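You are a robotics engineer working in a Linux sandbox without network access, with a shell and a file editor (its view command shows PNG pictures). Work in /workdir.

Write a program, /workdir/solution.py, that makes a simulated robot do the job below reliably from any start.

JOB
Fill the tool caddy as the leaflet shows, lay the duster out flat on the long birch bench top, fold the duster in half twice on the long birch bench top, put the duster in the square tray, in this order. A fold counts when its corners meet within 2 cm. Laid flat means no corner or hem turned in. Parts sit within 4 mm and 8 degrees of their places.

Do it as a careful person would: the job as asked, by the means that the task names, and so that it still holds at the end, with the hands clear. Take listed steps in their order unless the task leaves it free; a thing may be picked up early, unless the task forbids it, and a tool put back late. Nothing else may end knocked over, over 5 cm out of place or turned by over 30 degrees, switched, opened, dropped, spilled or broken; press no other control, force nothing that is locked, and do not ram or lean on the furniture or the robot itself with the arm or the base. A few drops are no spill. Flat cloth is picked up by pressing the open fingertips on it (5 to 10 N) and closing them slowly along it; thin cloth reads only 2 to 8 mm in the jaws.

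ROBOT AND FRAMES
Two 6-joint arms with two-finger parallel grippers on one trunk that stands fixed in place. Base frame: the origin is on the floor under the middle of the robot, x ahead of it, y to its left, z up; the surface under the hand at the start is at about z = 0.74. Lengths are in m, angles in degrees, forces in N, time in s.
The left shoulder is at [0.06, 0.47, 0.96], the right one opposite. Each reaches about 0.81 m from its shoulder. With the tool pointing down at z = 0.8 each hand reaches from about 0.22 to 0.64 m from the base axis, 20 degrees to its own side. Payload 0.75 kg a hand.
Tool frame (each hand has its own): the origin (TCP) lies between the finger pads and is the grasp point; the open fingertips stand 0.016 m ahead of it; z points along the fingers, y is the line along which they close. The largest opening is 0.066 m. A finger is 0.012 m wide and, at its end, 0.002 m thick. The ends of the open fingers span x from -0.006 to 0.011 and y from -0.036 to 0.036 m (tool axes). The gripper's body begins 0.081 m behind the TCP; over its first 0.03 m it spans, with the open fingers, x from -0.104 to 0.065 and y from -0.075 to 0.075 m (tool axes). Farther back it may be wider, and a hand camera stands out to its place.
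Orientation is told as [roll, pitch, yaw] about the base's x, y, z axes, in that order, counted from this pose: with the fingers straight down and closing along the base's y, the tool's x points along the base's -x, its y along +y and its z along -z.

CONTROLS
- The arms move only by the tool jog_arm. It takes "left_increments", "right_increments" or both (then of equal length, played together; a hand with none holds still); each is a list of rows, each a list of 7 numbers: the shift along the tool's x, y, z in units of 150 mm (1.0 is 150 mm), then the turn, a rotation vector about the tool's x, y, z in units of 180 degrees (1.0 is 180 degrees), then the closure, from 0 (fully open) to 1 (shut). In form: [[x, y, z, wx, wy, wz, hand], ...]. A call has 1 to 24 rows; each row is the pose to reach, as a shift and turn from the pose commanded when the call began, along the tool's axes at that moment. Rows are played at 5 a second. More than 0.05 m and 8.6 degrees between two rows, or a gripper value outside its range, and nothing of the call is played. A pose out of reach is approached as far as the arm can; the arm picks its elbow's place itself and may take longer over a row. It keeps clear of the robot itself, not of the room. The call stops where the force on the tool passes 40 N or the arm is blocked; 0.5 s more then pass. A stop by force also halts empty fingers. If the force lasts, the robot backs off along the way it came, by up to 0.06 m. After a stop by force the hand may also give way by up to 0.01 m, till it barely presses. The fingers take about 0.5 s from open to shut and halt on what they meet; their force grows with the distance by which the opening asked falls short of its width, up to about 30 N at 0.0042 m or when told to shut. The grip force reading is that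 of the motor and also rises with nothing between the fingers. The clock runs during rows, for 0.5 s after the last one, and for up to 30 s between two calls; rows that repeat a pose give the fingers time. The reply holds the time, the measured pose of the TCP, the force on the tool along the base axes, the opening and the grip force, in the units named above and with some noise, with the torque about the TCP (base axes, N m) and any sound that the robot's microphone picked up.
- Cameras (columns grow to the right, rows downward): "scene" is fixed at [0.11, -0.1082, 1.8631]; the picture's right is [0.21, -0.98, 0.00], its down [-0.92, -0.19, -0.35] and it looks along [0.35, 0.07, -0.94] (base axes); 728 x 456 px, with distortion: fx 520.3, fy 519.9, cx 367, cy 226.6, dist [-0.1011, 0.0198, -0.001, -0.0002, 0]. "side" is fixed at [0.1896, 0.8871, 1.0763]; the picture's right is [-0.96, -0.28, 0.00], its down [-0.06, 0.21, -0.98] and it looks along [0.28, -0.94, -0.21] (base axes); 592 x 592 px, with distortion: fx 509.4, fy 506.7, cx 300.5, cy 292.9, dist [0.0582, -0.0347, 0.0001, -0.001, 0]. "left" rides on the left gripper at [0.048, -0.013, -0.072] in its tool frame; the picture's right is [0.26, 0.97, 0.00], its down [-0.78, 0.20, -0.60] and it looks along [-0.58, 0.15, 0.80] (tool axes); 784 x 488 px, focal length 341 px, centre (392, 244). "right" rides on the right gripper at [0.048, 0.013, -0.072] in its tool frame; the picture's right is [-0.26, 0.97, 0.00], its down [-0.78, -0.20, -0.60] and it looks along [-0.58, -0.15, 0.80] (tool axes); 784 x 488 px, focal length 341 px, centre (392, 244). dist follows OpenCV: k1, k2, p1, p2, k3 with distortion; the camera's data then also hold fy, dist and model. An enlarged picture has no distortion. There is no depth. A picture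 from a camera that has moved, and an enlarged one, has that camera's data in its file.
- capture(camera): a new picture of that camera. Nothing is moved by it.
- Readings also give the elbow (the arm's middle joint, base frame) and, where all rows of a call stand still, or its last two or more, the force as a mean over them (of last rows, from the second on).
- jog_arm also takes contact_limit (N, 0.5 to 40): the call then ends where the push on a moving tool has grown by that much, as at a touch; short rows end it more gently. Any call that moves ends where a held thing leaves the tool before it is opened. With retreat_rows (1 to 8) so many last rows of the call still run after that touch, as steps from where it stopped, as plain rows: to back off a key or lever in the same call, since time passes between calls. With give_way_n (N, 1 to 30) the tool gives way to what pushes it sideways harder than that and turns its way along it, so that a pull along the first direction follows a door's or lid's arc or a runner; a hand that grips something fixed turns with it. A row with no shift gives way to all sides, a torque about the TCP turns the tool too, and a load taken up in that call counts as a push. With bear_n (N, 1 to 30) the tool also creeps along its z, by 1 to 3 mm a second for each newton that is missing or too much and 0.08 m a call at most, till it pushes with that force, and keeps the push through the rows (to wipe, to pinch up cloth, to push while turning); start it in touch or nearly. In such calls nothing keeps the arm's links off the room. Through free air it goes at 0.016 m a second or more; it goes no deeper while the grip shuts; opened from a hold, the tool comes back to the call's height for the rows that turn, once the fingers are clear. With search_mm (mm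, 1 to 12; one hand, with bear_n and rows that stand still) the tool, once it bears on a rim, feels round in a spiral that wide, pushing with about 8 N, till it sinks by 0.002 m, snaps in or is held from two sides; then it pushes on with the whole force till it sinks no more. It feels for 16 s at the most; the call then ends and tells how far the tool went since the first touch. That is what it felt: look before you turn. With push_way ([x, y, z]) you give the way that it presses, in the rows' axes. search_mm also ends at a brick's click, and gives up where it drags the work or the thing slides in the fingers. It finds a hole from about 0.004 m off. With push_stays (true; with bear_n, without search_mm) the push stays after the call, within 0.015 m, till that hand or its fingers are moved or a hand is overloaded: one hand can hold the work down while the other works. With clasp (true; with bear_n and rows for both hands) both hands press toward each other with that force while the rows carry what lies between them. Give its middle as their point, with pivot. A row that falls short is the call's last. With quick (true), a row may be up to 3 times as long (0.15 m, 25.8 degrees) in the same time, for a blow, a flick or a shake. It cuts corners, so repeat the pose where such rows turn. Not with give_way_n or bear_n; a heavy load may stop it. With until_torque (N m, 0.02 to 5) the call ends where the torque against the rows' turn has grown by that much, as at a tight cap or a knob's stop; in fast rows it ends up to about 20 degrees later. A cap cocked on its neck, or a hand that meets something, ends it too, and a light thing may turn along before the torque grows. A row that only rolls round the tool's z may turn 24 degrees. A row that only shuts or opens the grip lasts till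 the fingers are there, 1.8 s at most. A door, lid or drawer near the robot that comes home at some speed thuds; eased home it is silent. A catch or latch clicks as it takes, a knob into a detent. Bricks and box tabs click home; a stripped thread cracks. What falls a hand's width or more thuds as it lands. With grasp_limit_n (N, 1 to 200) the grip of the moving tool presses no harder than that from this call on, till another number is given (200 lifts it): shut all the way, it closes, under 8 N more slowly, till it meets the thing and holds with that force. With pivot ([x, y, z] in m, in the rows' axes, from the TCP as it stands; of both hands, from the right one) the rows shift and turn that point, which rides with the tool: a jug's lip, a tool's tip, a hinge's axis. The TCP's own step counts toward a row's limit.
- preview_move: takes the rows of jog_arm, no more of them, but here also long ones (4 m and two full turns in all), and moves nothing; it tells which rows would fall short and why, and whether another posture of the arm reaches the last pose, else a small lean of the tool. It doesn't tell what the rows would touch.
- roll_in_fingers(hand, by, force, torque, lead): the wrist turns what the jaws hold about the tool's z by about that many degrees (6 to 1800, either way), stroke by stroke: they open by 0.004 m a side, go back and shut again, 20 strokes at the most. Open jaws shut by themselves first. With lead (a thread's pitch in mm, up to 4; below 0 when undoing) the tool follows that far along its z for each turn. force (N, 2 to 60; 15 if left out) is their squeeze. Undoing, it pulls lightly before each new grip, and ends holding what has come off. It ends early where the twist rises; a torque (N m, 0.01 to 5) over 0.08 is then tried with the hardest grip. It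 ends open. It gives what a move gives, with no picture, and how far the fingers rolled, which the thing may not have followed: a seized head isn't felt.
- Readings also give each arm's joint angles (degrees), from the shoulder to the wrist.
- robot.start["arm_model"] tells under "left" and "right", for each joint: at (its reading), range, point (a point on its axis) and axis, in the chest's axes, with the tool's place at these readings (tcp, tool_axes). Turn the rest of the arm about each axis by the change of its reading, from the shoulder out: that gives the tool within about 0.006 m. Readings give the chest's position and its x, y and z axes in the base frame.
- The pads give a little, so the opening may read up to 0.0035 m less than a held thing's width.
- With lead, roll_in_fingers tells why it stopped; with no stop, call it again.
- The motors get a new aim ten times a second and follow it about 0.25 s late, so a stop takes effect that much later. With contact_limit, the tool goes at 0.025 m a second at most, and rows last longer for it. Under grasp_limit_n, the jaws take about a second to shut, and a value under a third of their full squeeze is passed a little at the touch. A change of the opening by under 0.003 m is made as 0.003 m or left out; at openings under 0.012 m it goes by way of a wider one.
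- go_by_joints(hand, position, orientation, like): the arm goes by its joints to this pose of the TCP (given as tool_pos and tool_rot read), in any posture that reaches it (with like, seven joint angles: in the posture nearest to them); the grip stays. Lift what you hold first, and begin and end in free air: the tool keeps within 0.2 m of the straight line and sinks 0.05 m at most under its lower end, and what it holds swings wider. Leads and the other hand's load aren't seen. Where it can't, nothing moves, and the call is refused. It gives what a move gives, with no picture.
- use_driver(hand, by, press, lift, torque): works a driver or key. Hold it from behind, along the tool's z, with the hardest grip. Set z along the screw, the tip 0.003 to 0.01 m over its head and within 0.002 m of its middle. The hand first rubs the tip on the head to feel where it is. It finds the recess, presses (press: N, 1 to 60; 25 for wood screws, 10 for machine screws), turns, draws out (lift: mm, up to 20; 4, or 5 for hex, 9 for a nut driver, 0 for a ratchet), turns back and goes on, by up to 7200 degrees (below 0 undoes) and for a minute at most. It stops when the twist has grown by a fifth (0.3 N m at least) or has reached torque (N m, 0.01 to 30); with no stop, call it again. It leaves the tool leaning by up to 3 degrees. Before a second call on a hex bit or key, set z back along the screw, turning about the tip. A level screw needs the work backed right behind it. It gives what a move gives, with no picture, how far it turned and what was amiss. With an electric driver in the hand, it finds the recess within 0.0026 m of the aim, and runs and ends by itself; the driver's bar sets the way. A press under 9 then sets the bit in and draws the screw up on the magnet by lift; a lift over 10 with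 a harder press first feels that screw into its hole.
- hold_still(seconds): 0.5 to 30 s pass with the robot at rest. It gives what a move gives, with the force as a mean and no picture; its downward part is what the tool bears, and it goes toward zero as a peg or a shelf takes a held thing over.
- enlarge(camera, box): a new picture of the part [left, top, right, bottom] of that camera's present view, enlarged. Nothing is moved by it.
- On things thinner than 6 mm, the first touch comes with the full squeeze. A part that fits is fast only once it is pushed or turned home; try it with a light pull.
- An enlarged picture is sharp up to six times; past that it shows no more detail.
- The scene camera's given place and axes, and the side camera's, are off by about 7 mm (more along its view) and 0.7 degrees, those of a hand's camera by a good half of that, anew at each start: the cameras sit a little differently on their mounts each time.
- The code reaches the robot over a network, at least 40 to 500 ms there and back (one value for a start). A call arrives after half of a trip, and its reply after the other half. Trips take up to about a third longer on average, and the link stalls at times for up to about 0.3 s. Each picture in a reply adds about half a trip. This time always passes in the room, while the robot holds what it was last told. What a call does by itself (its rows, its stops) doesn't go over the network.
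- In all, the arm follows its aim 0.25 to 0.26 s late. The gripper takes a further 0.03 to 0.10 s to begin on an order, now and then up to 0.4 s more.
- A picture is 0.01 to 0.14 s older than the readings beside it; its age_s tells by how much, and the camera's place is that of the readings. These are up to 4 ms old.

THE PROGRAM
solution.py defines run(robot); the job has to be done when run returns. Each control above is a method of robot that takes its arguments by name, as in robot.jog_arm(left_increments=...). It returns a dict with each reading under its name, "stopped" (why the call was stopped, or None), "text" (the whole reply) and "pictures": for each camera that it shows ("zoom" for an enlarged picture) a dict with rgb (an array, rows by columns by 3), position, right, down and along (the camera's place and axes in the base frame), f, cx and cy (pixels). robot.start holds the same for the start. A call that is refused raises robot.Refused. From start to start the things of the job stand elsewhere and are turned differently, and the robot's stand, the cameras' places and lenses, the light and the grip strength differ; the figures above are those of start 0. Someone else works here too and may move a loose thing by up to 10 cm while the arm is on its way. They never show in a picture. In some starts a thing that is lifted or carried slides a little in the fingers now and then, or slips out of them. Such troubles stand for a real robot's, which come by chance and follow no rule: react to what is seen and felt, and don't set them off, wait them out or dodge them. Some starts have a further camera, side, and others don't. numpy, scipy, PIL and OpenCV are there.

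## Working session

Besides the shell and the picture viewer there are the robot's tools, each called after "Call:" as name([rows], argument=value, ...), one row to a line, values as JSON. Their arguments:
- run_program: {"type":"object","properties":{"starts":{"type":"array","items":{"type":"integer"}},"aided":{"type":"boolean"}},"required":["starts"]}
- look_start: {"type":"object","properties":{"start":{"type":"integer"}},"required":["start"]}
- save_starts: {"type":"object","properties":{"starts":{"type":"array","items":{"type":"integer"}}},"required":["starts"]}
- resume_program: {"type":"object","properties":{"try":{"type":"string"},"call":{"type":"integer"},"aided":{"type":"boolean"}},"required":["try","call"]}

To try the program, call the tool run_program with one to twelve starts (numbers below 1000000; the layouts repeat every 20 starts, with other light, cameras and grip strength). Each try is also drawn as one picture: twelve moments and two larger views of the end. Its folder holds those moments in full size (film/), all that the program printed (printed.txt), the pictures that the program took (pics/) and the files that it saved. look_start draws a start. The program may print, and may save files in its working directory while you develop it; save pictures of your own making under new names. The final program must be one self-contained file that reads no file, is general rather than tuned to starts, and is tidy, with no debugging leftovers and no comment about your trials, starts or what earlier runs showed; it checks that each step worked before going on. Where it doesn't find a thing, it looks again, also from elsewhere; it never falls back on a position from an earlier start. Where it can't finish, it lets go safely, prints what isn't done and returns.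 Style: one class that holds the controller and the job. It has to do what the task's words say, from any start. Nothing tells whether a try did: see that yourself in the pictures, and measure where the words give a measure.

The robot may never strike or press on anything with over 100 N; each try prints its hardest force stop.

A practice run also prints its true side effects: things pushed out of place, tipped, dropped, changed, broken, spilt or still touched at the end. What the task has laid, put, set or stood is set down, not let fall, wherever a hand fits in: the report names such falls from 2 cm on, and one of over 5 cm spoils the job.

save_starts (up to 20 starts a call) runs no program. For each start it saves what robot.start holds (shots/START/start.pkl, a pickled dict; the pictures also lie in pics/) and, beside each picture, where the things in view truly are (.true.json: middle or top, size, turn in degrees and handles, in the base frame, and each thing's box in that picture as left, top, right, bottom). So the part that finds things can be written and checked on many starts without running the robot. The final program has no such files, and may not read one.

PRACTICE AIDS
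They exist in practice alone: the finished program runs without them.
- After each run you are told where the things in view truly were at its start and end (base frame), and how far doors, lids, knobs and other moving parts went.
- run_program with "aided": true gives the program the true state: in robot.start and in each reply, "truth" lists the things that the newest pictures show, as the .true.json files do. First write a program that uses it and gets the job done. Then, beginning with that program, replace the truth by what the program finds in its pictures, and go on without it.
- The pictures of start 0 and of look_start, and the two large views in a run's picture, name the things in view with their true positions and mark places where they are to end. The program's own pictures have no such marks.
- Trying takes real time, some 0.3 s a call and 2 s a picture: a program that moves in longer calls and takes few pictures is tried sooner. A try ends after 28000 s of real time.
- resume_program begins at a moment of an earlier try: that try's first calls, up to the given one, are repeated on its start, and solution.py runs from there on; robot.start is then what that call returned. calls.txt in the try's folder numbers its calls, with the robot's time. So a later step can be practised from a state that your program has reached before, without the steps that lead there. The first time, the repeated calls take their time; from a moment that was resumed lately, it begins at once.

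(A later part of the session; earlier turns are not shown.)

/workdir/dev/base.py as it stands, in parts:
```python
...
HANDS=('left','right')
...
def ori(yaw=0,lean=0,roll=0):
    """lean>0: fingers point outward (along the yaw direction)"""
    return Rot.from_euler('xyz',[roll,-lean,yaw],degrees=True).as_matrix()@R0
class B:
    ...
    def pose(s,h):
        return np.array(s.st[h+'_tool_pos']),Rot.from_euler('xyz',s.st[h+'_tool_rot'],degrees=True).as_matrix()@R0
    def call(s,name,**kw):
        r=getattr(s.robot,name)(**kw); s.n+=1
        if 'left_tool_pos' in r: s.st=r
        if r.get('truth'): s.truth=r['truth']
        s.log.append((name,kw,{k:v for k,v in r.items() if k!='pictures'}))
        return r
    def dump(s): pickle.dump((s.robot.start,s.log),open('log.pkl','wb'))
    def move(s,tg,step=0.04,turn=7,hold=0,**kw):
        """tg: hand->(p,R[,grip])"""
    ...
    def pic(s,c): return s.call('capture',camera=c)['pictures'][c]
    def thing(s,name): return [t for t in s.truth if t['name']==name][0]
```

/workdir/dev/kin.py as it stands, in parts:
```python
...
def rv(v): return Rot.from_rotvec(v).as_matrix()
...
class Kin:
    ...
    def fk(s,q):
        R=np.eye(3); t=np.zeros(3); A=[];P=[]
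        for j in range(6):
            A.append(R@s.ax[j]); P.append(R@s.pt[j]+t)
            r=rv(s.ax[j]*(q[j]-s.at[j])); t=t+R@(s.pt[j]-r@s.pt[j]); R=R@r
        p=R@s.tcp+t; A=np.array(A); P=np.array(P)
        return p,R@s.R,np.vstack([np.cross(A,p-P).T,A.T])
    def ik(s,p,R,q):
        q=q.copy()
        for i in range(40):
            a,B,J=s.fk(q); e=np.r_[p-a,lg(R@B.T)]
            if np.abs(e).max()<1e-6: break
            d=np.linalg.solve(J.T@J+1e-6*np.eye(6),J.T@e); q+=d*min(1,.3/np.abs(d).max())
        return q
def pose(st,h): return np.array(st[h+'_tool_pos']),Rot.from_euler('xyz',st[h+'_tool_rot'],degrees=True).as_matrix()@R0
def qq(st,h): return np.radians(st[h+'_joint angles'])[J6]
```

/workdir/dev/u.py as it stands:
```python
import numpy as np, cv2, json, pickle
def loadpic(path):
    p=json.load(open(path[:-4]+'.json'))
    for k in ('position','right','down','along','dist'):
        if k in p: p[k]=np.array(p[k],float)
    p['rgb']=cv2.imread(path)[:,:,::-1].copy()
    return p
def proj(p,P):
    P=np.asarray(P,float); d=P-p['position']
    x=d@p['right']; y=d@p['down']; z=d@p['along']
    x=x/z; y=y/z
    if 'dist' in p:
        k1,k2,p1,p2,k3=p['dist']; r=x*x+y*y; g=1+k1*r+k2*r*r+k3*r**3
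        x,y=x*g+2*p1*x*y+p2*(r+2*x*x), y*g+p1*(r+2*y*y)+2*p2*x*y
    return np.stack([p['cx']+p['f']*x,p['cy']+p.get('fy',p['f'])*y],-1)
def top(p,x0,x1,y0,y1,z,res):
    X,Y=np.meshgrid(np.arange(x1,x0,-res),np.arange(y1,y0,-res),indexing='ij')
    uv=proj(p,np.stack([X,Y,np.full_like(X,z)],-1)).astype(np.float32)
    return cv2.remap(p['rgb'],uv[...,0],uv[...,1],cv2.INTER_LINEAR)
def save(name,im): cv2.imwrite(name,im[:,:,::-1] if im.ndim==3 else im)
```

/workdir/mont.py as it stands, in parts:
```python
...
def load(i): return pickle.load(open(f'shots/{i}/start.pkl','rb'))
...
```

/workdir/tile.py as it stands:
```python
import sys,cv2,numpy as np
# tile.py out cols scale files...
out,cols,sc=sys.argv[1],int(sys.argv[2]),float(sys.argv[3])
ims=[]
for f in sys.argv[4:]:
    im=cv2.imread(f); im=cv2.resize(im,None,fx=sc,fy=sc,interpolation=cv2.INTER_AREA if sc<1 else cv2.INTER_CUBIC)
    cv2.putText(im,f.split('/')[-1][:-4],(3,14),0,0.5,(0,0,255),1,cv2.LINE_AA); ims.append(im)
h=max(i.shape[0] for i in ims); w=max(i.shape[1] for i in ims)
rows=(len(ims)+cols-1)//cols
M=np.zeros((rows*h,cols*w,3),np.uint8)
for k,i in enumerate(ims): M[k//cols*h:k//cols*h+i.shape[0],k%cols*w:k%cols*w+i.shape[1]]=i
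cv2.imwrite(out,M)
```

```bash
cd /workdir; cat > an1.py <<'E'
import sys; sys.path.insert(0,'/workdir/dev')
from kin import *; import pickle
np.set_printoptions(precision=2,suppress=True,linewidth=200)
for run,h in (('003_start0','left'),('003_start5','right')):
    st,log=pickle.load(open(f'runs/{run}/log.pkl','rb'))
    K=Kin(st,h)
    pc,Rc=pose(st,h); prev=st; res=[]
    for name,kw,r in log:
        if name!='jog_arm': continue
        if h+'_increments' in kw:
            row=np.array(kw[h+'_increments'][-1])
            pc=pc+Rc@row[:3]*.15; Rc=Rc@rv(row[3:6]*np.pi)
            p,R=pose(r,h); q=qq(r,h); a,B,J=K.fk(q)
            q1=K.ik(p,R,q); qc=K.ik(pc,Rc,q); q0=K.ik(*pose(prev,h),qq(prev,h))
            tau=J.T@np.r_[r[h+'_wrist_force'],r[h+'_moment']]
            res.append(np.r_[np.degrees(qc-q1),tau,np.degrees(q1-q0),r['clock']-prev['clock']])
        prev=r
    res=np.array(res); print(res[:,:6].std(0),res[:,:6].mean(0),[round(float(np.corrcoef(res[:,j],res[:,6+j])[0,1]),2) for j in range(6)])
    print(res[:22] if h=='left' else res[18:44])
E
python3 an1.py
```

```text
[0.32 0.68 0.57 0.58 0.4  0.69] [ 0.05 -0.1   0.06  0.7  -0.21 -0.41] [-0.44, -0.51, -0.81, 0.2, 0.34, -0.54]
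[[  0.47   1.     0.29   1.54  -0.82  -1.18   0.12  -1.7   -1.75   0.09  -0.61   0.03  14.56  -0.76  39.65  15.44 -74.05 -31.84   2.  ]
 [  0.48   0.79   0.31   2.16  -0.46  -1.88  -0.15  -1.76  -1.56   0.02  -0.47  -0.01   0.47   1.13   0.36   0.58  -1.02  -0.21   0.8 ]
 [  0.35   0.56   0.25   1.85  -0.41  -1.82  -0.23  -0.76  -0.32   0.01  -0.12   0.03   0.12   0.01   0.11   0.75   0.31  -0.58   1.  ]
 [  0.14   0.29   0.14   1.05  -0.16  -0.82   0.47  -0.96  -0.63   0.1   -0.04   0.03   0.09   0.04   0.05   0.52  -0.21  -0.96   0.9 ]
 [  0.22   0.8   -1.41   0.37   0.72   0.18  -0.71   0.52   2.56   0.05   1.75  -0.04  10.36  22.41 -42.47 -32.57  44.9   51.71   1.8 ]
 [ -0.45   0.57  -0.94   0.65   0.39  -0.44  -0.09   0.98   3.23   0.08   2.25   0.06  -5.1    5.72 -14.87   9.85  17.16 -30.17   1.8 ]
 [  0.36  -1.13   0.55   0.19  -0.58   0.18  -0.39   0.96  -1.98  -0.25  -1.27  -0.05   1.91 -16.65  37.55 -11.01 -44.91  29.84   1.8 ]
 [  0.46  -1.2    0.58   0.3   -0.34   0.11  -0.38   0.42  -2.27  -0.3   -1.28  -0.08   0.75  -1.43   1.09  -1.39  -0.87   1.53   0.8 ]
 [  0.39  -1.01   0.3    0.7   -0.12  -0.45   0.02   0.75  -1.91  -0.14  -1.16  -0.02   0.16  -0.26   0.31  -0.23   0.02   0.43   0.9 ]
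 [  0.29  -0.8    0.04   0.85  -0.1   -0.82   0.08   1.2   -1.05   0.01  -0.95   0.06   0.03  -0.02  -0.02   0.26   0.2   -0.19   0.8 ]
 [ -0.42   0.37  -0.51   0.78  -0.08   0.01  -0.18   0.78   2.9   -0.09   1.8   -0.13  -1.4   10.51 -22.44  11.72  22.22   2.71   1.4 ]
 [ -0.32  -1.41   0.8    0.5   -0.3   -0.55  -0.12   0.61  -2.58   0.06  -2.02   0.1   -9.25  -6.67   7.4   10.05   5.64 -60.57   2.4 ]
 [ -0.37  -0.19   0.58   1.13  -0.06  -1.04   0.27  -0.76  -1.34   0.22  -0.5    0.03  -7.98  -0.96   7.85  19.88 -17.1  -39.11   1.5 ]
 [ -0.31   0.31   0.24   0.19   0.12   0.16   0.19  -1.14  -0.29   0.1    0.11   0.02  -0.03   0.57   0.25   1.09  -0.22  -1.25   0.9 ]
 [ -0.23   0.44  -0.18  -0.23  -0.04   0.41   0.44  -0.71   0.88  -0.03   0.8   -0.06  -0.04   0.37   0.07  -0.51   0.35   0.94   0.8 ]
 [ -0.16   0.29  -0.32  -0.08  -0.32   0.24   0.76   0.42   2.7   -0.15   1.55  -0.05   0.01   0.29  -0.27  -0.58   0.13   0.43   0.8 ]
 [  0.22   0.09  -0.21   0.38  -0.28   0.28  -0.88   0.43   2.63   0.26   1.53  -0.08  24.83   4.12  -3.85 -63.28   0.48 130.17   2.8 ]
 [ -0.5   -0.82   0.54   1.67  -0.31  -1.7    0.27   0.88  -1.49   0.05  -0.88   0.03 -10.91 -14.42  21.58  34.21 -17.63 -69.22   2.  ]
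 [  0.02   0.19  -0.57   0.92  -0.05  -0.26  -1.01   0.21   2.6   -0.06   1.95  -0.04   6.14  21.55 -40.18 -11.46  34.32  54.98   2.2 ]
 [  0.12   0.25  -0.4    0.79  -0.16  -0.3   -0.69   0.57   2.85  -0.     1.99  -0.07   0.26   1.19  -1.68   0.49   0.65   0.17   1.  ]
 [  0.19  -0.03   0.33   0.57  -0.55  -0.36  -0.94  -0.62   0.92  -0.29   1.09  -0.06   0.02   0.34  -0.53   0.11   0.26   0.02   0.8 ]
 [  0.21  -0.3    0.45   0.52  -0.29  -0.51   0.39  -0.89  -1.47   0.1   -0.76   0.14   0.05  -0.01   0.61  -0.17  -0.66   0.08   0.9 ]]
[0.26 0.47 0.42 0.55 0.29 0.4 ] [ 0.   -0.03 -0.19 -0.44  0.05  0.04] [-0.55, -0.15, -0.75, -0.06, 0.01, -0.47]
[[  0.09  -0.6   -0.36  -1.05   0.49   1.02  -0.1    0.58  -1.15  -0.06  -1.12  -0.08 -30.16 -16.82  22.6   -9.4   19.42  32.65   2.7 ]
 [  0.43  -0.52  -0.49  -0.8    0.58   0.52  -0.25   0.13  -2.23  -0.12  -1.67  -0.04   0.03  -1.35   0.08  -1.61   0.9    1.82   1.4 ]
 [  0.4   -0.46  -0.55  -0.6    0.5    0.21  -0.4    1.01  -0.54  -0.19  -0.84   0.06   0.34   0.01  -0.06   0.04   0.14  -0.18   1.5 ]
 [  0.27  -0.39  -0.56  -0.89   0.34   0.2   -0.1    0.9   -0.11  -0.06  -0.46   0.02   0.1   -0.03  -0.04   0.49   0.09  -0.3    1.5 ]
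 [  0.13  -0.28  -0.61  -1.05   0.45   0.43  -0.11   0.7   -0.37   0.04  -0.49   0.06   0.01  -0.03   0.03  -0.13  -0.27  -0.24   1.5 ]
 [  0.18  -0.43  -0.35  -1.05   0.34   0.48  -0.12   0.71  -0.51   0.1   -0.59   0.12  -0.    -0.01  -0.01  -0.     0.02   0.     0.9 ]
 [  0.3   -0.62  -0.08  -0.86   0.4    0.52  -0.36   0.34  -1.82  -0.16  -1.49  -0.06  -0.06   0.03  -0.03  -0.19  -0.15   0.02   0.8 ]
 [  0.33  -0.76   0.16  -0.76   0.26   0.51  -0.11   0.44  -2.17  -0.09  -1.73  -0.09   0.02  -0.01   0.    -0.1    0.05   0.07   0.8 ]
 [  0.31  -0.87   0.17  -0.75   0.14   0.48  -0.49  -0.1   -2.83  -0.22  -1.85  -0.08   0.07  -0.05   0.24  -0.01   0.03   0.08   0.8 ]
 [  0.31  -0.78   0.16  -0.75   0.07   0.49  -0.34   0.55  -2.34  -0.18  -1.8   -0.09   0.05  -0.24   0.25   0.    -0.01   0.05   0.8 ]
 [  0.33  -0.78  -0.01  -0.75   0.24   0.51  -0.08   0.09  -2.67  -0.03  -1.84  -0.08   0.03  -0.16   0.42  -0.    -0.26   0.03   0.8 ]
 [  0.27  -0.6   -0.27  -0.75   0.31   0.45   0.31   0.67  -1.66   0.09  -1.44  -0.05   0.01  -0.02   0.02   0.     0.01   0.01   0.8 ]
 [  0.22  -0.4   -0.57  -0.75   0.41   0.39  -0.25   0.81  -0.33  -0.09  -0.64  -0.05  -0.    -0.05   0.05  -0.    -0.    -0.     0.8 ]
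 [  0.15  -0.29  -0.69  -0.74   0.2    0.31  -0.33   1.05   1.38  -0.11   0.43  -0.02   0.02   0.05  -0.12  -0.01   0.29   0.02   0.7 ]
 [  0.07  -0.11  -0.85  -0.69   0.27   0.22  -0.58   1.46   1.99  -0.18   0.67   0.03   0.02  -0.03  -0.09  -0.04   0.02   0.04   0.8 ]
 [  0.02   0.03  -0.72  -0.7    0.23   0.17  -0.19   1.41   2.51  -0.02   1.07   0.04  -0.     0.02  -0.37   0.01   0.13  -0.01   0.8 ]
 [ -0.01   0.23  -0.65  -0.71   0.17   0.15  -0.09   0.74   2.53   0.03   1.36   0.05  -0.03  -0.05  -0.32   0.01   0.15  -0.03   0.8 ]
 [ -0.07   0.38  -0.54  -0.73   0.14   0.1   -0.03   0.91   3.24   0.07   1.81   0.06   0.     0.01  -0.35   0.01   0.12  -0.     0.8 ]
 [ -0.11   0.51  -0.73  -0.73   0.2    0.05   0.17   0.26   2.61   0.12   1.65   0.05  -0.01   0.02  -0.06   0.     0.03  -0.01   0.7 ]
 [  0.01   0.55  -0.81  -0.73   0.24   0.17  -0.17   0.66   2.8    0.01   1.59   0.03   0.01   0.03  -0.03  -0.    -0.     0.01   0.8 ]
 [  0.13   0.56  -0.73  -0.73   0.15   0.29   0.14   0.77   2.9    0.09   1.66   0.01  -0.     0.06  -0.19   0.     0.13  -0.     0.8 ]
 [  0.23   0.47  -0.63  -0.73   0.14   0.39   0.18   0.63   2.72   0.07   1.54  -0.07   0.02   0.16  -0.21  -0.     0.05   0.02   0.8 ]
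 [  0.37   0.5   -0.63  -0.77   0.02   0.55  -0.28   0.84   2.98  -0.13   1.67  -0.06  -0.02   0.04  -0.1    0.04   0.16  -0.04   0.8 ]
 [  0.36   0.57  -0.67  -0.73   0.09   0.52  -0.52   0.4    2.6   -0.23   1.58  -0.05   0.14   0.01  -0.07  -0.05  -0.02   0.15   0.8 ]
 [  0.4    0.49  -0.65  -0.77   0.05   0.58  -0.18   0.61   2.72  -0.1    1.6   -0.07   0.08   0.15  -0.13   0.04   0.07   0.06   0.8 ]
 [  0.27   0.4   -0.49  -0.77  -0.01   0.45  -0.56   0.56   2.56  -0.27   1.52  -0.07   0.01   0.02  -0.04  -0.     0.03   0.01   0.7 ]]
```

```bash
cd /workdir; ls runs/003_start0/pics/*.png | tr '\n' ' ' | sed 's#runs/003_start0/pics/##g'; f=($(ls runs/003_start0/pics/*_left.png)); g=($(ls runs/003_start0/pics/*_right.png)); python3 tile.py v/a.png 2 1 ${f[1]} ${f[3]} ${f[6]} ${g[2]} ${g[9]} ${g[11]}
```

```text
000_left.png 000_right.png 000_scene.png 000_side.png 007_left.png 009_left.png 011_left.png 017_left.png 019_left.png 022_left.png 027_left.png 030_left.png 032_left.png 038_left.png 040_left.png 043_left.png 049_left.png 051_left.png 058_right.png 060_right.png 063_right.png 068_right.png 071_right.png 073_right.png 079_right.png 081_right.png 085_right.png 087_right.png 089_right.png 091_right.png 
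```

View /workdir/v/a.png

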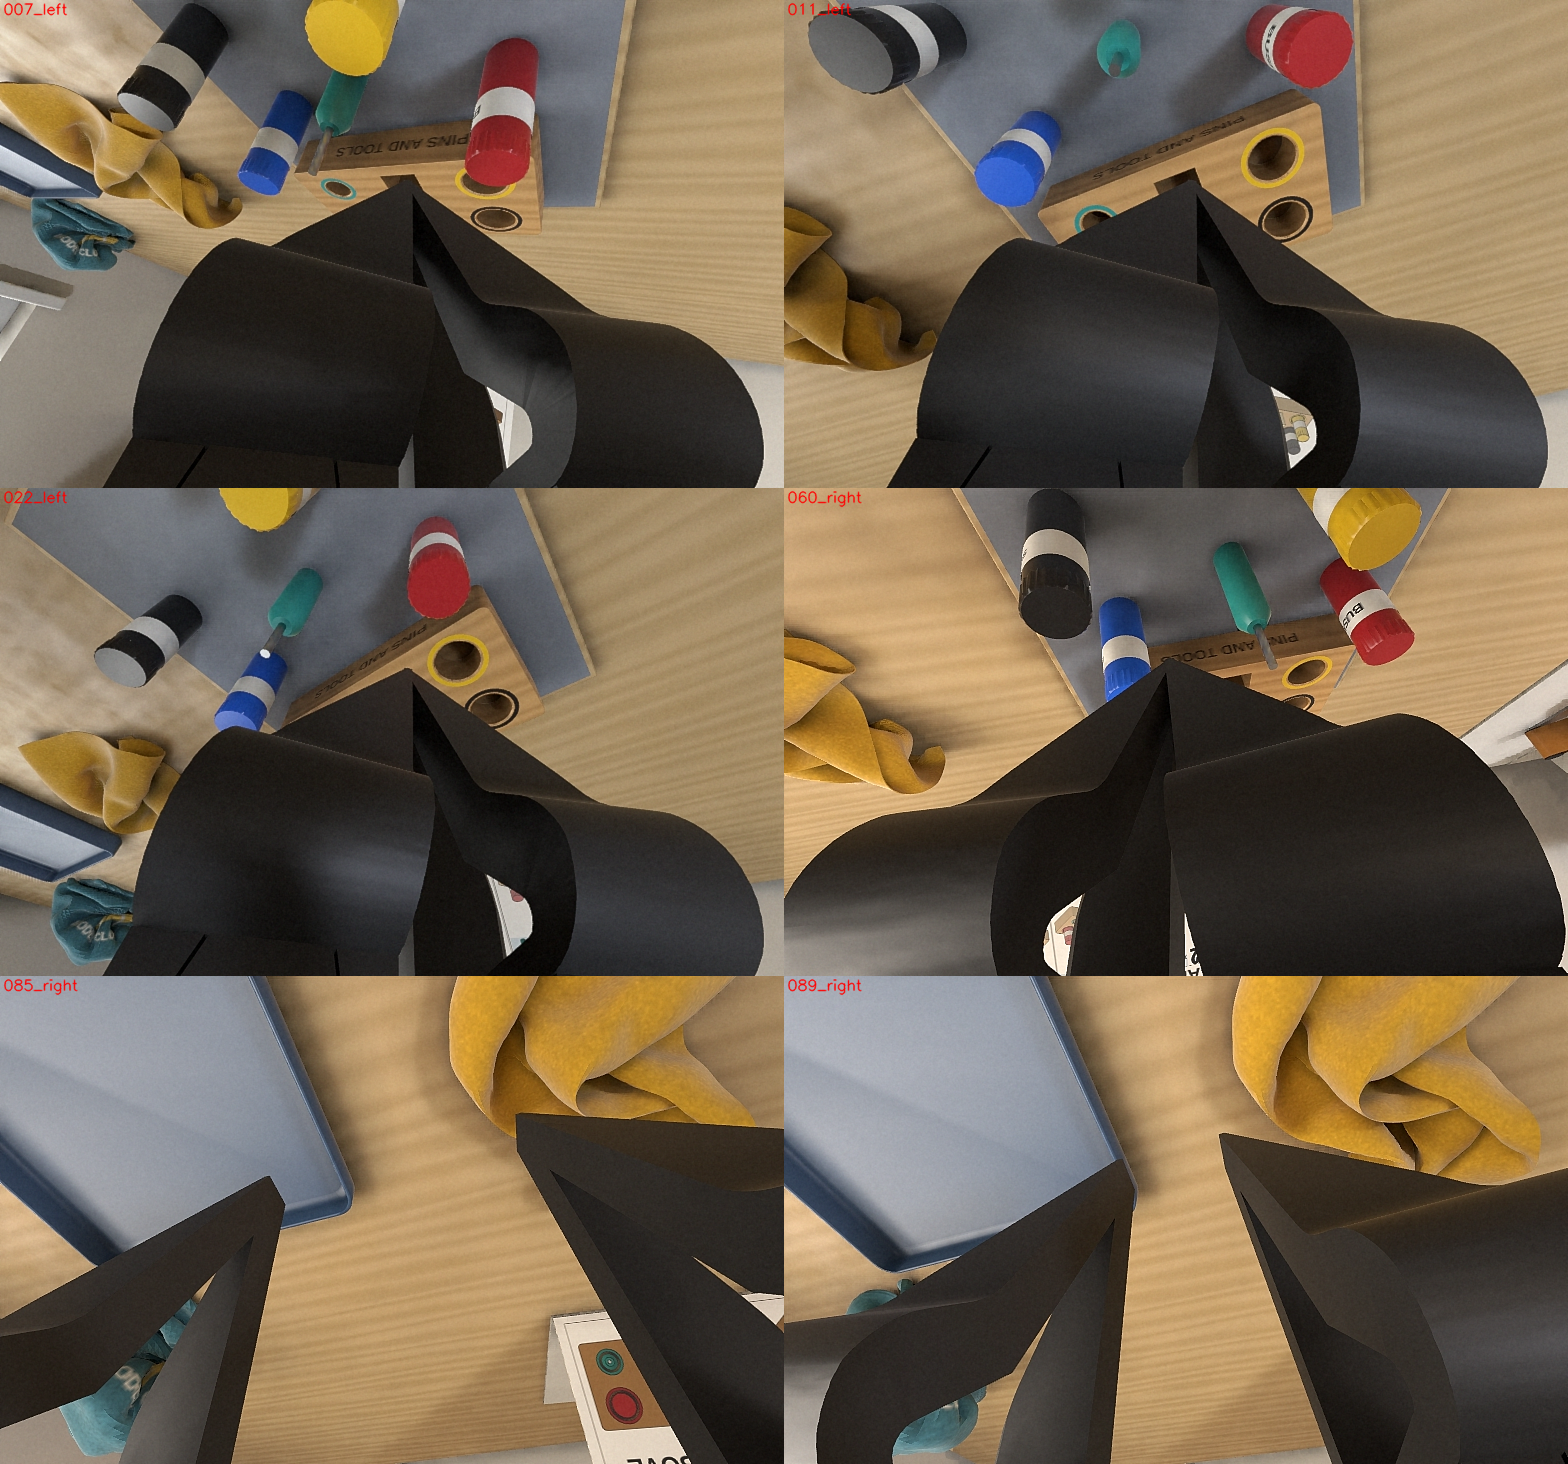

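```bash
cd /workdir; cat >> dev/base.py <<'E'
    def say(s,*a):
        with open('out.txt','a') as f: print(f"[{s.n} {s.st['clock']:.0f}s {time.time()-T0:.0f}r]",*a,file=f)
    def goto(s,tg,n=1,**kw):
        s.move(tg,**kw)
        for i in range(n): s.move(tg)
    def duster(s):
        d=s.thing('duster'); return np.array(d['own_corners']),d['lies_open']
    def zoom(s,cam,P,r):
        from u import proj
        p=s.robot.start['pictures'][cam]; uv=proj(p,np.array(P)); k=p['f']*r/((np.array(P)-p['position'])@p['along'])
        h,w=p['rgb'].shape[:2]
        box=[max(0,uv[0]-k),max(0,uv[1]-k),min(w,uv[0]+k),min(h,uv[1]+k)]
        return s.call('enlarge',camera=cam,box=[int(v) for v in box])['pictures']['zoom']
    def rep(s,h,tag=''):
        s.say(tag,h,s.st[h+'_tool_pos'],s.st[h+'_tool_rot'],'F',s.st[h+'_wrist_force'],'w',s.st[h+'_gripper_width'],s.st[h+'_finger_force'],s.st['stopped'])
T0=time.time()
E
cat > solution.py <<'E'
import sys; sys.path.insert(0,'/workdir/dev')
from base import *
def run(robot):
    b=B(robot); h='right'
    C,_=b.duster(); bd=np.array(b.thing('caddy board')['centre'])
    b.move({'left':(np.array([.3,.45,1.05]),ori())})
    b.zoom('side',bd+[-.05,0,.04],.1)
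    b.zoom('side',b.thing('gear oil dropper')['centre'],.05)
    c=C[1].copy(); m=np.array(b.thing('duster')['centre'])
    d=(m-c)[:2]; d/=np.linalg.norm(d); c[:2]+=0.015*d
    R=ori(30,10)
    b.goto({h:(np.r_[c[:2],.83],R,.3)})
    b.pic(h)
    b.move({h:(np.r_[c[:2],.775],R)}); b.rep(h)
    b.move({h:(np.r_[c[:2],.745],R)},step=.005,contact_limit=5); b.rep(h,'down')
    b.call('jog_arm',right_increments=[[0]*6+[g] for g in np.linspace(.3,1,10)],bear_n=5); b.grip[h]=1; b.rep(h,'shut')
    b.zoom('side',c,.15)
    b.move({h:(np.r_[m[:2],.9],R)},step=.02); b.rep(h,'lift'); b.pic('scene'); b.say(b.duster())
    top=np.array([.42,m[1],1.2])
    b.move({h:(top,ori(30,30))},step=.03); b.rep(h,'lift')
    b.call('hold_still',seconds=1)
    for yaw in (30,-30,90):
        b.move({h:(top,ori(yaw,0))},step=.03); b.rep(h,'turn')
        b.call('hold_still',seconds=1)
        b.zoom('side',top-[0,0,.2],.27); b.say(b.duster()); b.zoom('scene',top-[0,0,.2],.2)
    b.pic(h)
    b.dump()
E
```

```text
(no output)
```

Call:
run_program(starts=[0,7], aided=true)

```text
start 0: the program ran to its end; ended at 29 s after 27 calls; force stops 0; side effects: duster is still touched; picture: runs/004_start0/film.png
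truly, at the start (base frame, m): parts tube middle [0.394, 0.044, 0.783], turned 16.0 degrees; parts tube middle [0.456, 0.061, 0.783], turned 40.0 degrees; parts tube middle [0.456, 0.205, 0.783], turned 17.0 degrees; parts tube middle [0.387, 0.169, 0.783], turned -112.0 degrees; gear oil dropper middle [0.342, 0.16, 0.789], turned -168.0 degrees; round pin punch middle [0.43, 0.13, 0.791], turned -90.0 degrees; duster middle [0.494, -0.188, 0.756], its own corners [[0.578, -0.139, 0.741], [0.59, -0.223, 0.748], [0.405, -0.196, 0.741], [0.432, -0.128, 0.741]], 27% lying open; long birch bench top top [0.67, -0.16, 0.74], turned -90.0 degrees; square tray top [0.413, -0.469, 0.744], turned -93.0 degrees; tool caddy middle [0.535, 0.13, 0.766], turned -90.0 degrees; caddy board middle [0.45, 0.13, 0.744], turned -90.0 degrees
truly, at the end (base frame, m): parts tube middle [0.394, 0.044, 0.783], turned 16.0 degrees; parts tube middle [0.456, 0.061, 0.783], turned 40.0 degrees; parts tube middle [0.456, 0.205, 0.783], turned 17.0 degrees; parts tube middle [0.387, 0.169, 0.783], turned -112.0 degrees; gear oil dropper middle [0.342, 0.16, 0.789], turned -168.0 degrees; round pin punch middle [0.43, 0.13, 0.791], turned -90.0 degrees; duster middle [0.406, -0.19, 1.011], its own corners [[0.421, -0.207, 0.941], [0.417, -0.188, 1.206], [0.421, -0.222, 0.957], [0.388, -0.146, 0.826]], 14% lying open; long birch bench top top [0.67, -0.16, 0.74], turned -90.0 degrees; square tray top [0.413, -0.469, 0.744], turned -93.0 degrees

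start 7: the program ran to its end; ended at 36 s after 27 calls; force stops 0; side effects: duster is still touched; picture: runs/004_start7/film.png
truly, at the start (base frame, m): parts tube middle [0.443, 0.181, 0.783], turned -153.0 degrees; parts tube middle [0.352, 0.246, 0.783], turned -158.0 degrees; parts tube middle [0.395, 0.219, 0.783], turned -91.0 degrees; parts tube middle [0.331, 0.319, 0.783], turned -7.0 degrees; gear oil dropper middle [0.426, 0.307, 0.789], turned 170.0 degrees; round pin punch middle [0.43, 0.23, 0.791], turned -90.0 degrees; duster middle [0.395, -0.046, 0.755], its own corners [[0.454, 0.007, 0.741], [0.491, -0.063, 0.749], [0.304, -0.065, 0.741], [0.346, 0.037, 0.741]], 27% lying open; long birch bench top top [0.67, -0.06, 0.74], turned -90.0 degrees; square tray top [0.403, -0.341, 0.744], turned -84.0 degrees; caddy board middle [0.45, 0.23, 0.744], turned -90.0 degrees; tool caddy middle [0.535, 0.23, 0.766], turned -90.0 degrees; square tray middle [0.403, -0.341, 0.752], turned -84.0 degrees
truly, at the end (base frame, m): parts tube middle [0.443, 0.181, 0.783], turned -153.0 degrees; parts tube middle [0.352, 0.246, 0.783], turned -158.0 degrees; parts tube middle [0.395, 0.219, 0.783], turned -91.0 degrees; parts tube middle [0.331, 0.319, 0.783], turned -7.0 degrees; gear oil dropper middle [0.426, 0.307, 0.789], turned 170.0 degrees; round pin punch middle [0.43, 0.23, 0.791], turned -90.0 degrees; duster middle [0.402, -0.053, 0.98], its own corners [[0.455, -0.082, 0.906], [0.42, -0.043, 1.173], [0.411, -0.057, 0.917], [0.356, -0.037, 0.799]], 15% lying open; long birch bench top top [0.67, -0.06, 0.74], turned -90.0 degrees; square tray top [0.403, -0.341, 0.744], turned -84.0 degrees; caddy board middle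 [0.45, 0.23, 0.744], turned -90.0 degrees; tool caddy middle [0.535, 0.23, 0.766], turned -90.0 degrees
```

```bash
cd /workdir; cat runs/004_start0/out.txt; ls runs/004_start0/pics/*png; python3 tile.py v/a.png 4 0.7 $(ls runs/004_start0/pics/*png | tail -n +5)
```

```text
[7 6s 7r]  right [0.5813, -0.2164, 0.7811] [0.0, -10.8, 30.3] F [1.7, 1.2, 3.2] w 0.0462 0.1 None
[8 8s 11r] down right [0.5775, -0.219, 0.7604] [-0.1, -10.0, 30.3] F [-7.4, -2.7, 1.5] w 0.0462 0.1 stopped in row 7 (right hand): the force on the tool changed by as much as was asked; the commanded pose now lies on the row's line, as far along as the tool got
[9 13s 20r] shut right [0.5847, -0.2171, 0.7596] [-0.3, -10.8, 30.2] F [-8.2, -3.8, 8.1] w 0.002 30.4 None
[11 15s 28r] lift right [0.4944, -0.1911, 0.8825] [0.1, -8.5, 29.7] F [10.9, 5.9, -2.4] w 0.002 29.5 None
[12 15s 29r] (array([[ 0.583, -0.139,  0.741],
       [ 0.499, -0.19 ,  0.884],
       [ 0.401, -0.192,  0.741],
       [ 0.432, -0.128,  0.741]]), 0.26)
[13 18s 35r] lift right [0.4175, -0.1872, 1.1984] [-0.4, -29.2, 30.1] F [0.0, -1.2, -4.2] w 0.002 30.0 None
[15 21s 39r] turn right [0.4127, -0.1877, 1.2095] [0.1, -12.1, 30.1] F [-5.7, -3.5, -4.4] w 0.002 30.0 None
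[17 23s 42r] (array([[ 0.416, -0.202,  0.946],
       [ 0.417, -0.187,  1.211],
       [ 0.42 , -0.214,  0.962],
       [ 0.391, -0.142,  0.831]]), 0.14)
[19 24s 44r] turn right [0.4133, -0.1888, 1.208] [0.2, -11.6, 27.7] F [-2.8, -2.1, -1.7] w 0.002 30.1 None
[21 26s 47r] (array([[ 0.413, -0.208,  0.944],
       [ 0.417, -0.188,  1.209],
       [ 0.414, -0.229,  0.96 ],
       [ 0.394, -0.14 ,  0.83 ]]), 0.14)
[23 27s 50r] turn right [0.4134, -0.1891, 1.2051] [-0.1, -10.8, 32.8] F [1.3, 3.0, 3.0] w 0.002 30.3 None
[25 29s 53r] (array([[ 0.419, -0.207,  0.941],
       [ 0.417, -0.188,  1.206],
       [ 0.418, -0.224,  0.957],
       [ 0.386, -0.142,  0.827]]), 0.14)
runs/004_start0/pics/000_left.png
runs/004_start0/pics/000_right.png
runs/004_start0/pics/000_scene.png
runs/004_start0/pics/000_side.png
runs/004_start0/pics/002_zoom.png
runs/004_start0/pics/003_zoom.png
runs/004_start0/pics/007_right.png
runs/004_start0/pics/012_zoom.png
runs/004_start0/pics/014_scene.png
runs/004_start0/pics/020_zoom.png
runs/004_start0/pics/021_zoom.png
runs/004_start0/pics/024_zoom.png
runs/004_start0/pics/025_zoom.png
runs/004_start0/pics/029_zoom.png
runs/004_start0/pics/030_zoom.png
runs/004_start0/pics/031_right.png
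```

View /workdir/v/a.png

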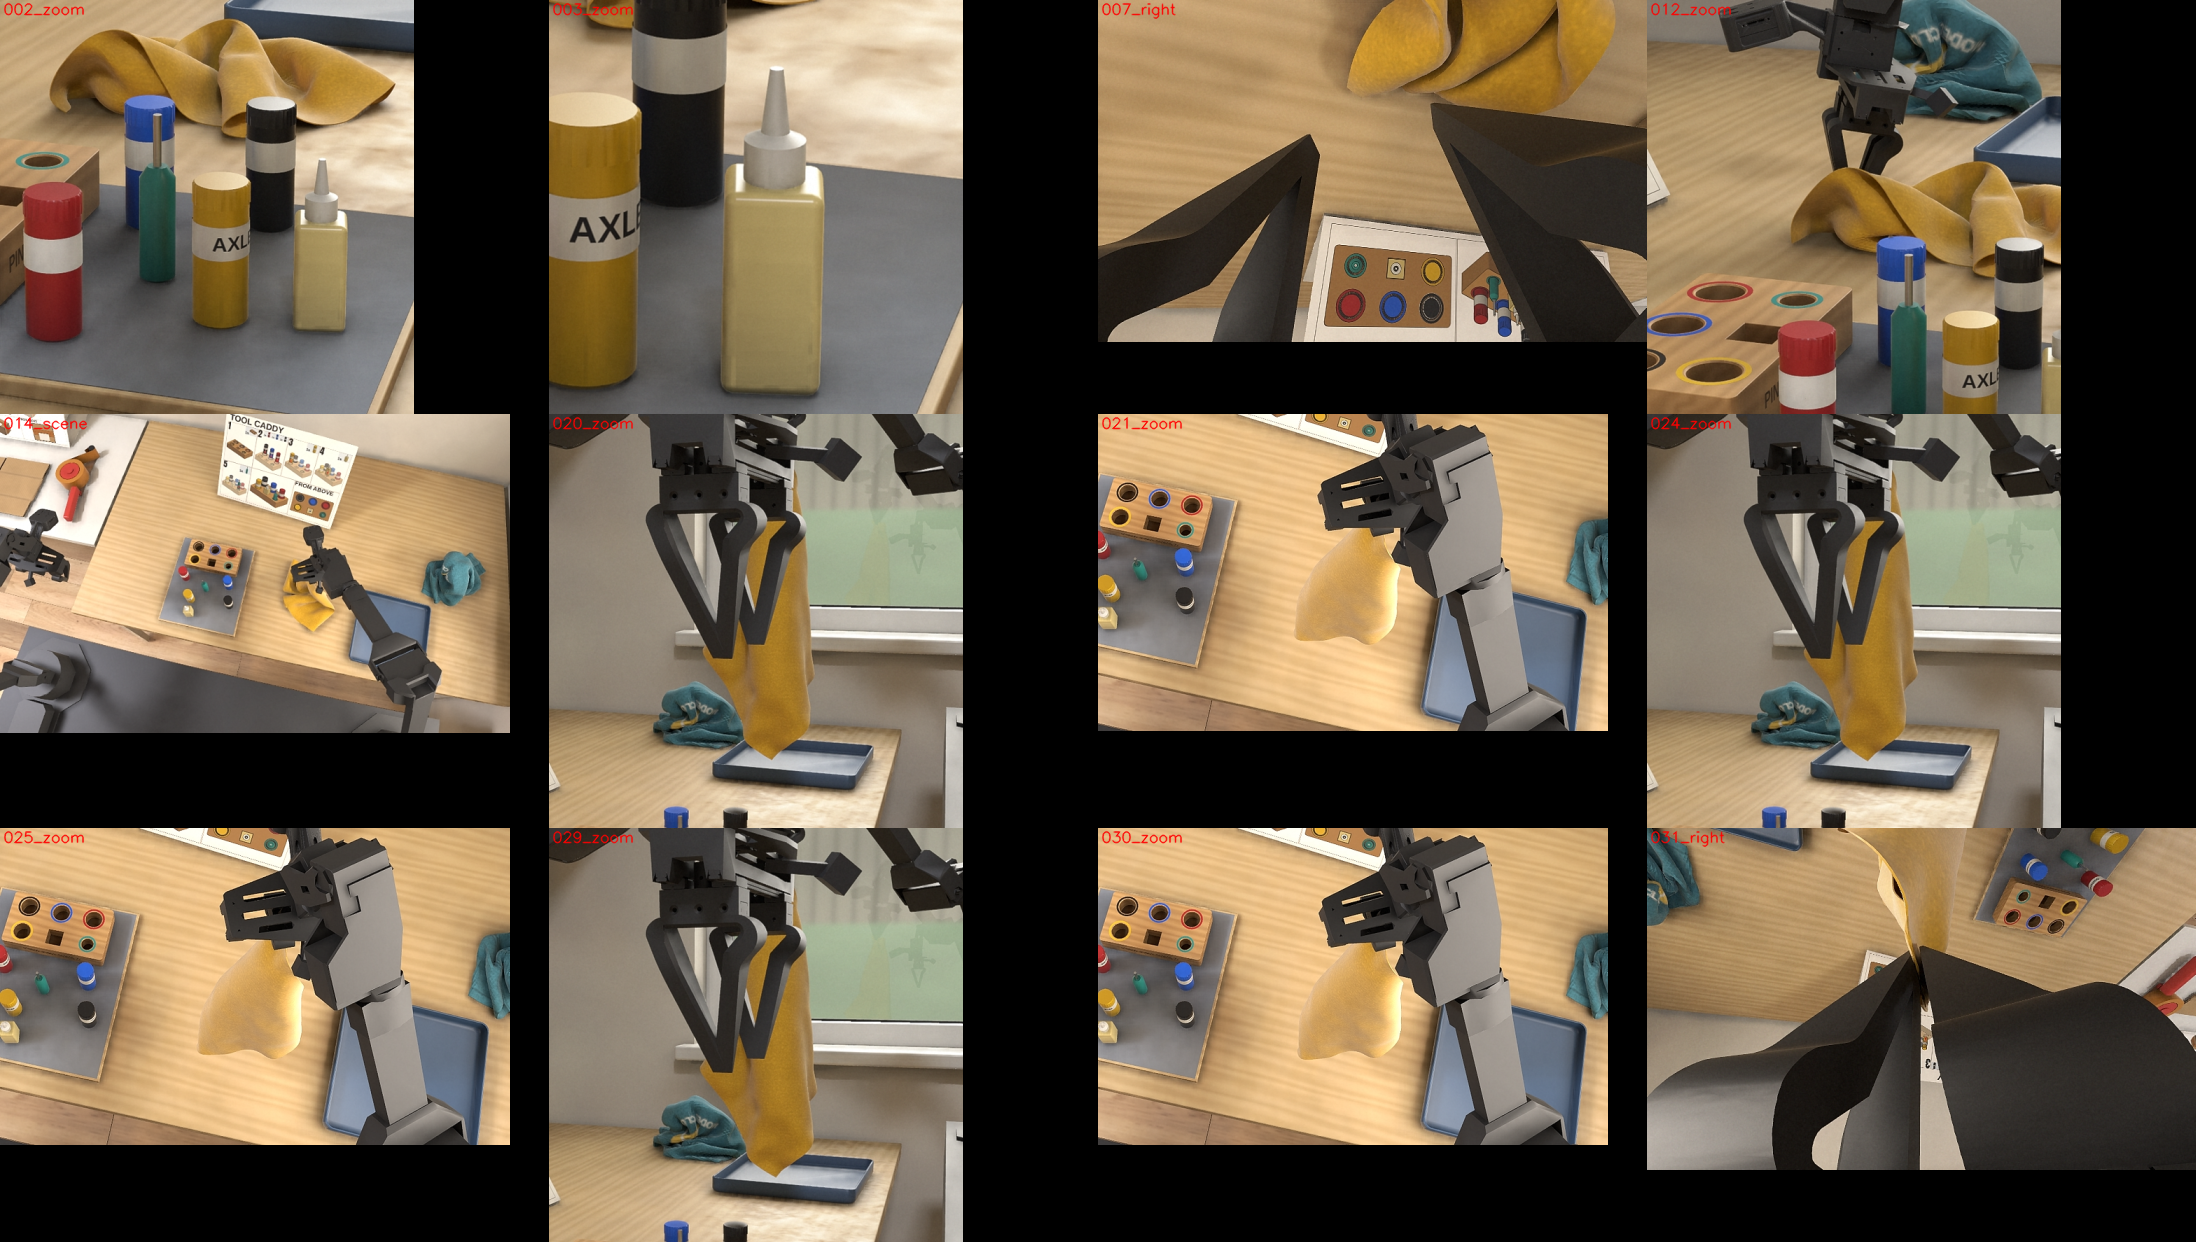

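```bash
cd /workdir
cat > solution.py <<'E'
import sys; sys.path.insert(0,'/workdir/dev')
from base import *
from kin import Kin,qq
def run(robot):
    b=B(robot)
    c=np.array(b.thing('tool caddy')['centre']); c[2]=0.783
    rng=np.random.default_rng(2)
    b.move({'right':(np.array([.33,-.35,1.0]),ori())})
    for h in HANDS:
        K=Kin(robot.start,h)
        if h=='right': b.move({'left':(np.array([.3,.45,1.05]),ori())})
        sg=1 if h=='left' else -1; k=0
        while k<24:
            yaw=-sg*rng.uniform(-40,100); lean=rng.uniform(-10,50)
            R=ori(yaw,lean,rng.uniform(-20,20))
            look=R@np.array([-.25,.1*sg,.95])
            p=c-look*rng.uniform(.16,.34)-R@np.array([.048,0,-.072])
            q=K.ik(p,R,qq(b.st,h)); a,Q,_=K.fk(q)
            if p[2]<.89 or np.abs(a-p).max()>1e-3 or (q<K.rng[:,0]+.1).any() or (q>K.rng[:,1]-.1).any() or q[2]<.25 or abs(q[4])<.3: continue
            k+=1
            b.move({h:(p,R,0.0)}); b.pic(h)
    b.move({'right':(np.array([.3,-.45,1.05]),ori())})
    b.zoom('scene',c-[.08,0,0],.2); b.zoom('scene',c,.1)
    b.dump()
E
```

```text
(no output)
```

Call:
run_program(starts=[4,7,13], aided=true)

```text
start 4: the program ran to its end; ended at 111 s after 101 calls; force stops 0; side effects: none; picture: runs/005_start4/film.png
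truly, at the start (base frame, m): parts tube middle [0.405, 0.023, 0.783], turned -36.0 degrees; parts tube middle [0.351, 0.062, 0.783], turned 54.0 degrees; parts tube middle [0.3, 0.126, 0.783], turned -140.0 degrees; parts tube middle [0.406, 0.171, 0.783], turned -21.0 degrees; gear oil dropper middle [0.312, 0.194, 0.789], turned 117.0 degrees; round pin punch middle [0.38, 0.13, 0.791], turned -90.0 degrees; duster middle [0.465, -0.205, 0.756], its own corners [[0.542, -0.164, 0.741], [0.552, -0.248, 0.743], [0.377, -0.19, 0.741], [0.427, -0.111, 0.741]], 26% lying open; long birch bench top top [0.62, -0.16, 0.74], turned -90.0 degrees; square tray top [0.38, -0.457, 0.744], turned -95.0 degrees; caddy board middle [0.4, 0.13, 0.744], turned -90.0 degrees; tool caddy middle [0.485, 0.13, 0.766], turned -90.0 degrees
truly, at the end (base frame, m): parts tube middle [0.405, 0.023, 0.783], turned -36.0 degrees; parts tube middle [0.351, 0.062, 0.783], turned 54.0 degrees; parts tube middle [0.3, 0.126, 0.783], turned -140.0 degrees; parts tube middle [0.406, 0.171, 0.783], turned -21.0 degrees; gear oil dropper middle [0.312, 0.194, 0.789], turned 117.0 degrees; round pin punch middle [0.38, 0.13, 0.791], turned -90.0 degrees; duster middle [0.465, -0.205, 0.756], its own corners [[0.542, -0.164, 0.741], [0.552, -0.248, 0.743], [0.377, -0.19, 0.741], [0.427, -0.111, 0.741]], 26% lying open; long birch bench top top [0.62, -0.16, 0.74], turned -90.0 degrees; square tray top [0.38, -0.457, 0.744], turned -95.0 degrees; square tray middle [0.38, -0.457, 0.752], turned -95.0 degrees

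start 7: the program ran to its end; ended at 111 s after 101 calls; force stops 0; side effects: none; picture: runs/005_start7/film.png
truly, at the start (base frame, m): parts tube middle [0.443, 0.181, 0.783], turned -153.0 degrees; parts tube middle [0.352, 0.246, 0.783], turned -158.0 degrees; parts tube middle [0.395, 0.219, 0.783], turned -91.0 degrees; parts tube middle [0.331, 0.319, 0.783], turned -7.0 degrees; gear oil dropper middle [0.426, 0.307, 0.789], turned 170.0 degrees; round pin punch middle [0.43, 0.23, 0.791], turned -90.0 degrees; duster middle [0.395, -0.046, 0.755], its own corners [[0.454, 0.007, 0.741], [0.491, -0.063, 0.749], [0.304, -0.065, 0.741], [0.346, 0.037, 0.741]], 27% lying open; long birch bench top top [0.67, -0.06, 0.74], turned -90.0 degrees; square tray top [0.403, -0.341, 0.744], turned -84.0 degrees; caddy board middle [0.45, 0.23, 0.744], turned -90.0 degrees; tool caddy middle [0.535, 0.23, 0.766], turned -90.0 degrees; square tray middle [0.403, -0.341, 0.752], turned -84.0 degrees
truly, at the end (base frame, m): parts tube middle [0.443, 0.181, 0.783], turned -153.0 degrees; parts tube middle [0.352, 0.246, 0.783], turned -158.0 degrees; parts tube middle [0.395, 0.219, 0.783], turned -91.0 degrees; parts tube middle [0.331, 0.319, 0.783], turned -7.0 degrees; gear oil dropper middle [0.426, 0.307, 0.789], turned 170.0 degrees; round pin punch middle [0.43, 0.23, 0.791], turned -90.0 degrees; duster middle [0.395, -0.046, 0.755], its own corners [[0.454, 0.007, 0.741], [0.491, -0.063, 0.749], [0.304, -0.065, 0.741], [0.346, 0.037, 0.741]], 27% lying open; long birch bench top top [0.67, -0.06, 0.74], turned -90.0 degrees; square tray top [0.403, -0.341, 0.744], turned -84.0 degrees; square tray middle [0.403, -0.341,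 0.752], turned -84.0 degrees; caddy board middle [0.45, 0.23, 0.744], turned -90.0 degrees; tool caddy middle [0.535, 0.23, 0.766], turned -90.0 degrees

start 13: the program ran to its end; ended at 160 s after 101 calls; force stops 0; side effects: none; picture: runs/005_start13/film.png
truly, at the start (base frame, m): parts tube middle [0.44, 0.104, 0.783], turned -70.0 degrees; parts tube middle [0.365, 0.061, 0.783], turned -9.0 degrees; parts tube middle [0.455, 0.221, 0.783], turned 105.0 degrees; parts tube middle [0.365, 0.106, 0.783], turned 90.0 degrees; gear oil dropper middle [0.34, 0.234, 0.789], turned 2.0 degrees; round pin punch middle [0.43, 0.18, 0.791], turned -90.0 degrees; duster middle [0.424, -0.133, 0.758], its own corners [[0.506, -0.075, 0.741], [0.517, -0.162, 0.748], [0.333, -0.16, 0.743], [0.399, -0.049, 0.741]], 27% lying open; long birch bench top top [0.67, -0.11, 0.74], turned -90.0 degrees; square tray top [0.425, -0.406, 0.744], turned -85.0 degrees; caddy board middle [0.45, 0.18, 0.744], turned -90.0 degrees; tool caddy middle [0.535, 0.18, 0.766], turned -90.0 degrees; square tray middle [0.425, -0.406, 0.752], turned -85.0 degrees
truly, at the end (base frame, m): parts tube middle [0.44, 0.104, 0.783], turned -70.0 degrees; parts tube middle [0.365, 0.061, 0.783], turned -9.0 degrees; parts tube middle [0.455, 0.221, 0.783], turned 105.0 degrees; parts tube middle [0.365, 0.106, 0.783], turned 90.0 degrees; gear oil dropper middle [0.34, 0.234, 0.789], turned 2.0 degrees; round pin punch middle [0.43, 0.18, 0.791], turned -90.0 degrees; duster middle [0.424, -0.133, 0.758], its own corners [[0.506, -0.075, 0.741], [0.517, -0.162, 0.748], [0.333, -0.16, 0.743], [0.399, -0.049, 0.741]], 27% lying open; long birch bench top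 top [0.67, -0.11, 0.74], turned -90.0 degrees; square tray top [0.425, -0.406, 0.744], turned -85.0 degrees; square tray middle [0.425, -0.406, 0.752], turned -85.0 degrees; caddy board middle [0.45, 0.18, 0.744], turned -90.0 degrees
```

```bash
cd /workdir; f=($(ls runs/005_start7/pics/*_left.png)); g=($(ls runs/005_start13/pics/*_right.png)); python3 tile.py v/a.png 3 0.6 ${f[1]} ${f[3]} ${f[6]} ${g[2]} ${g[9]} ${g[11]}
```

```text
(no output)
```

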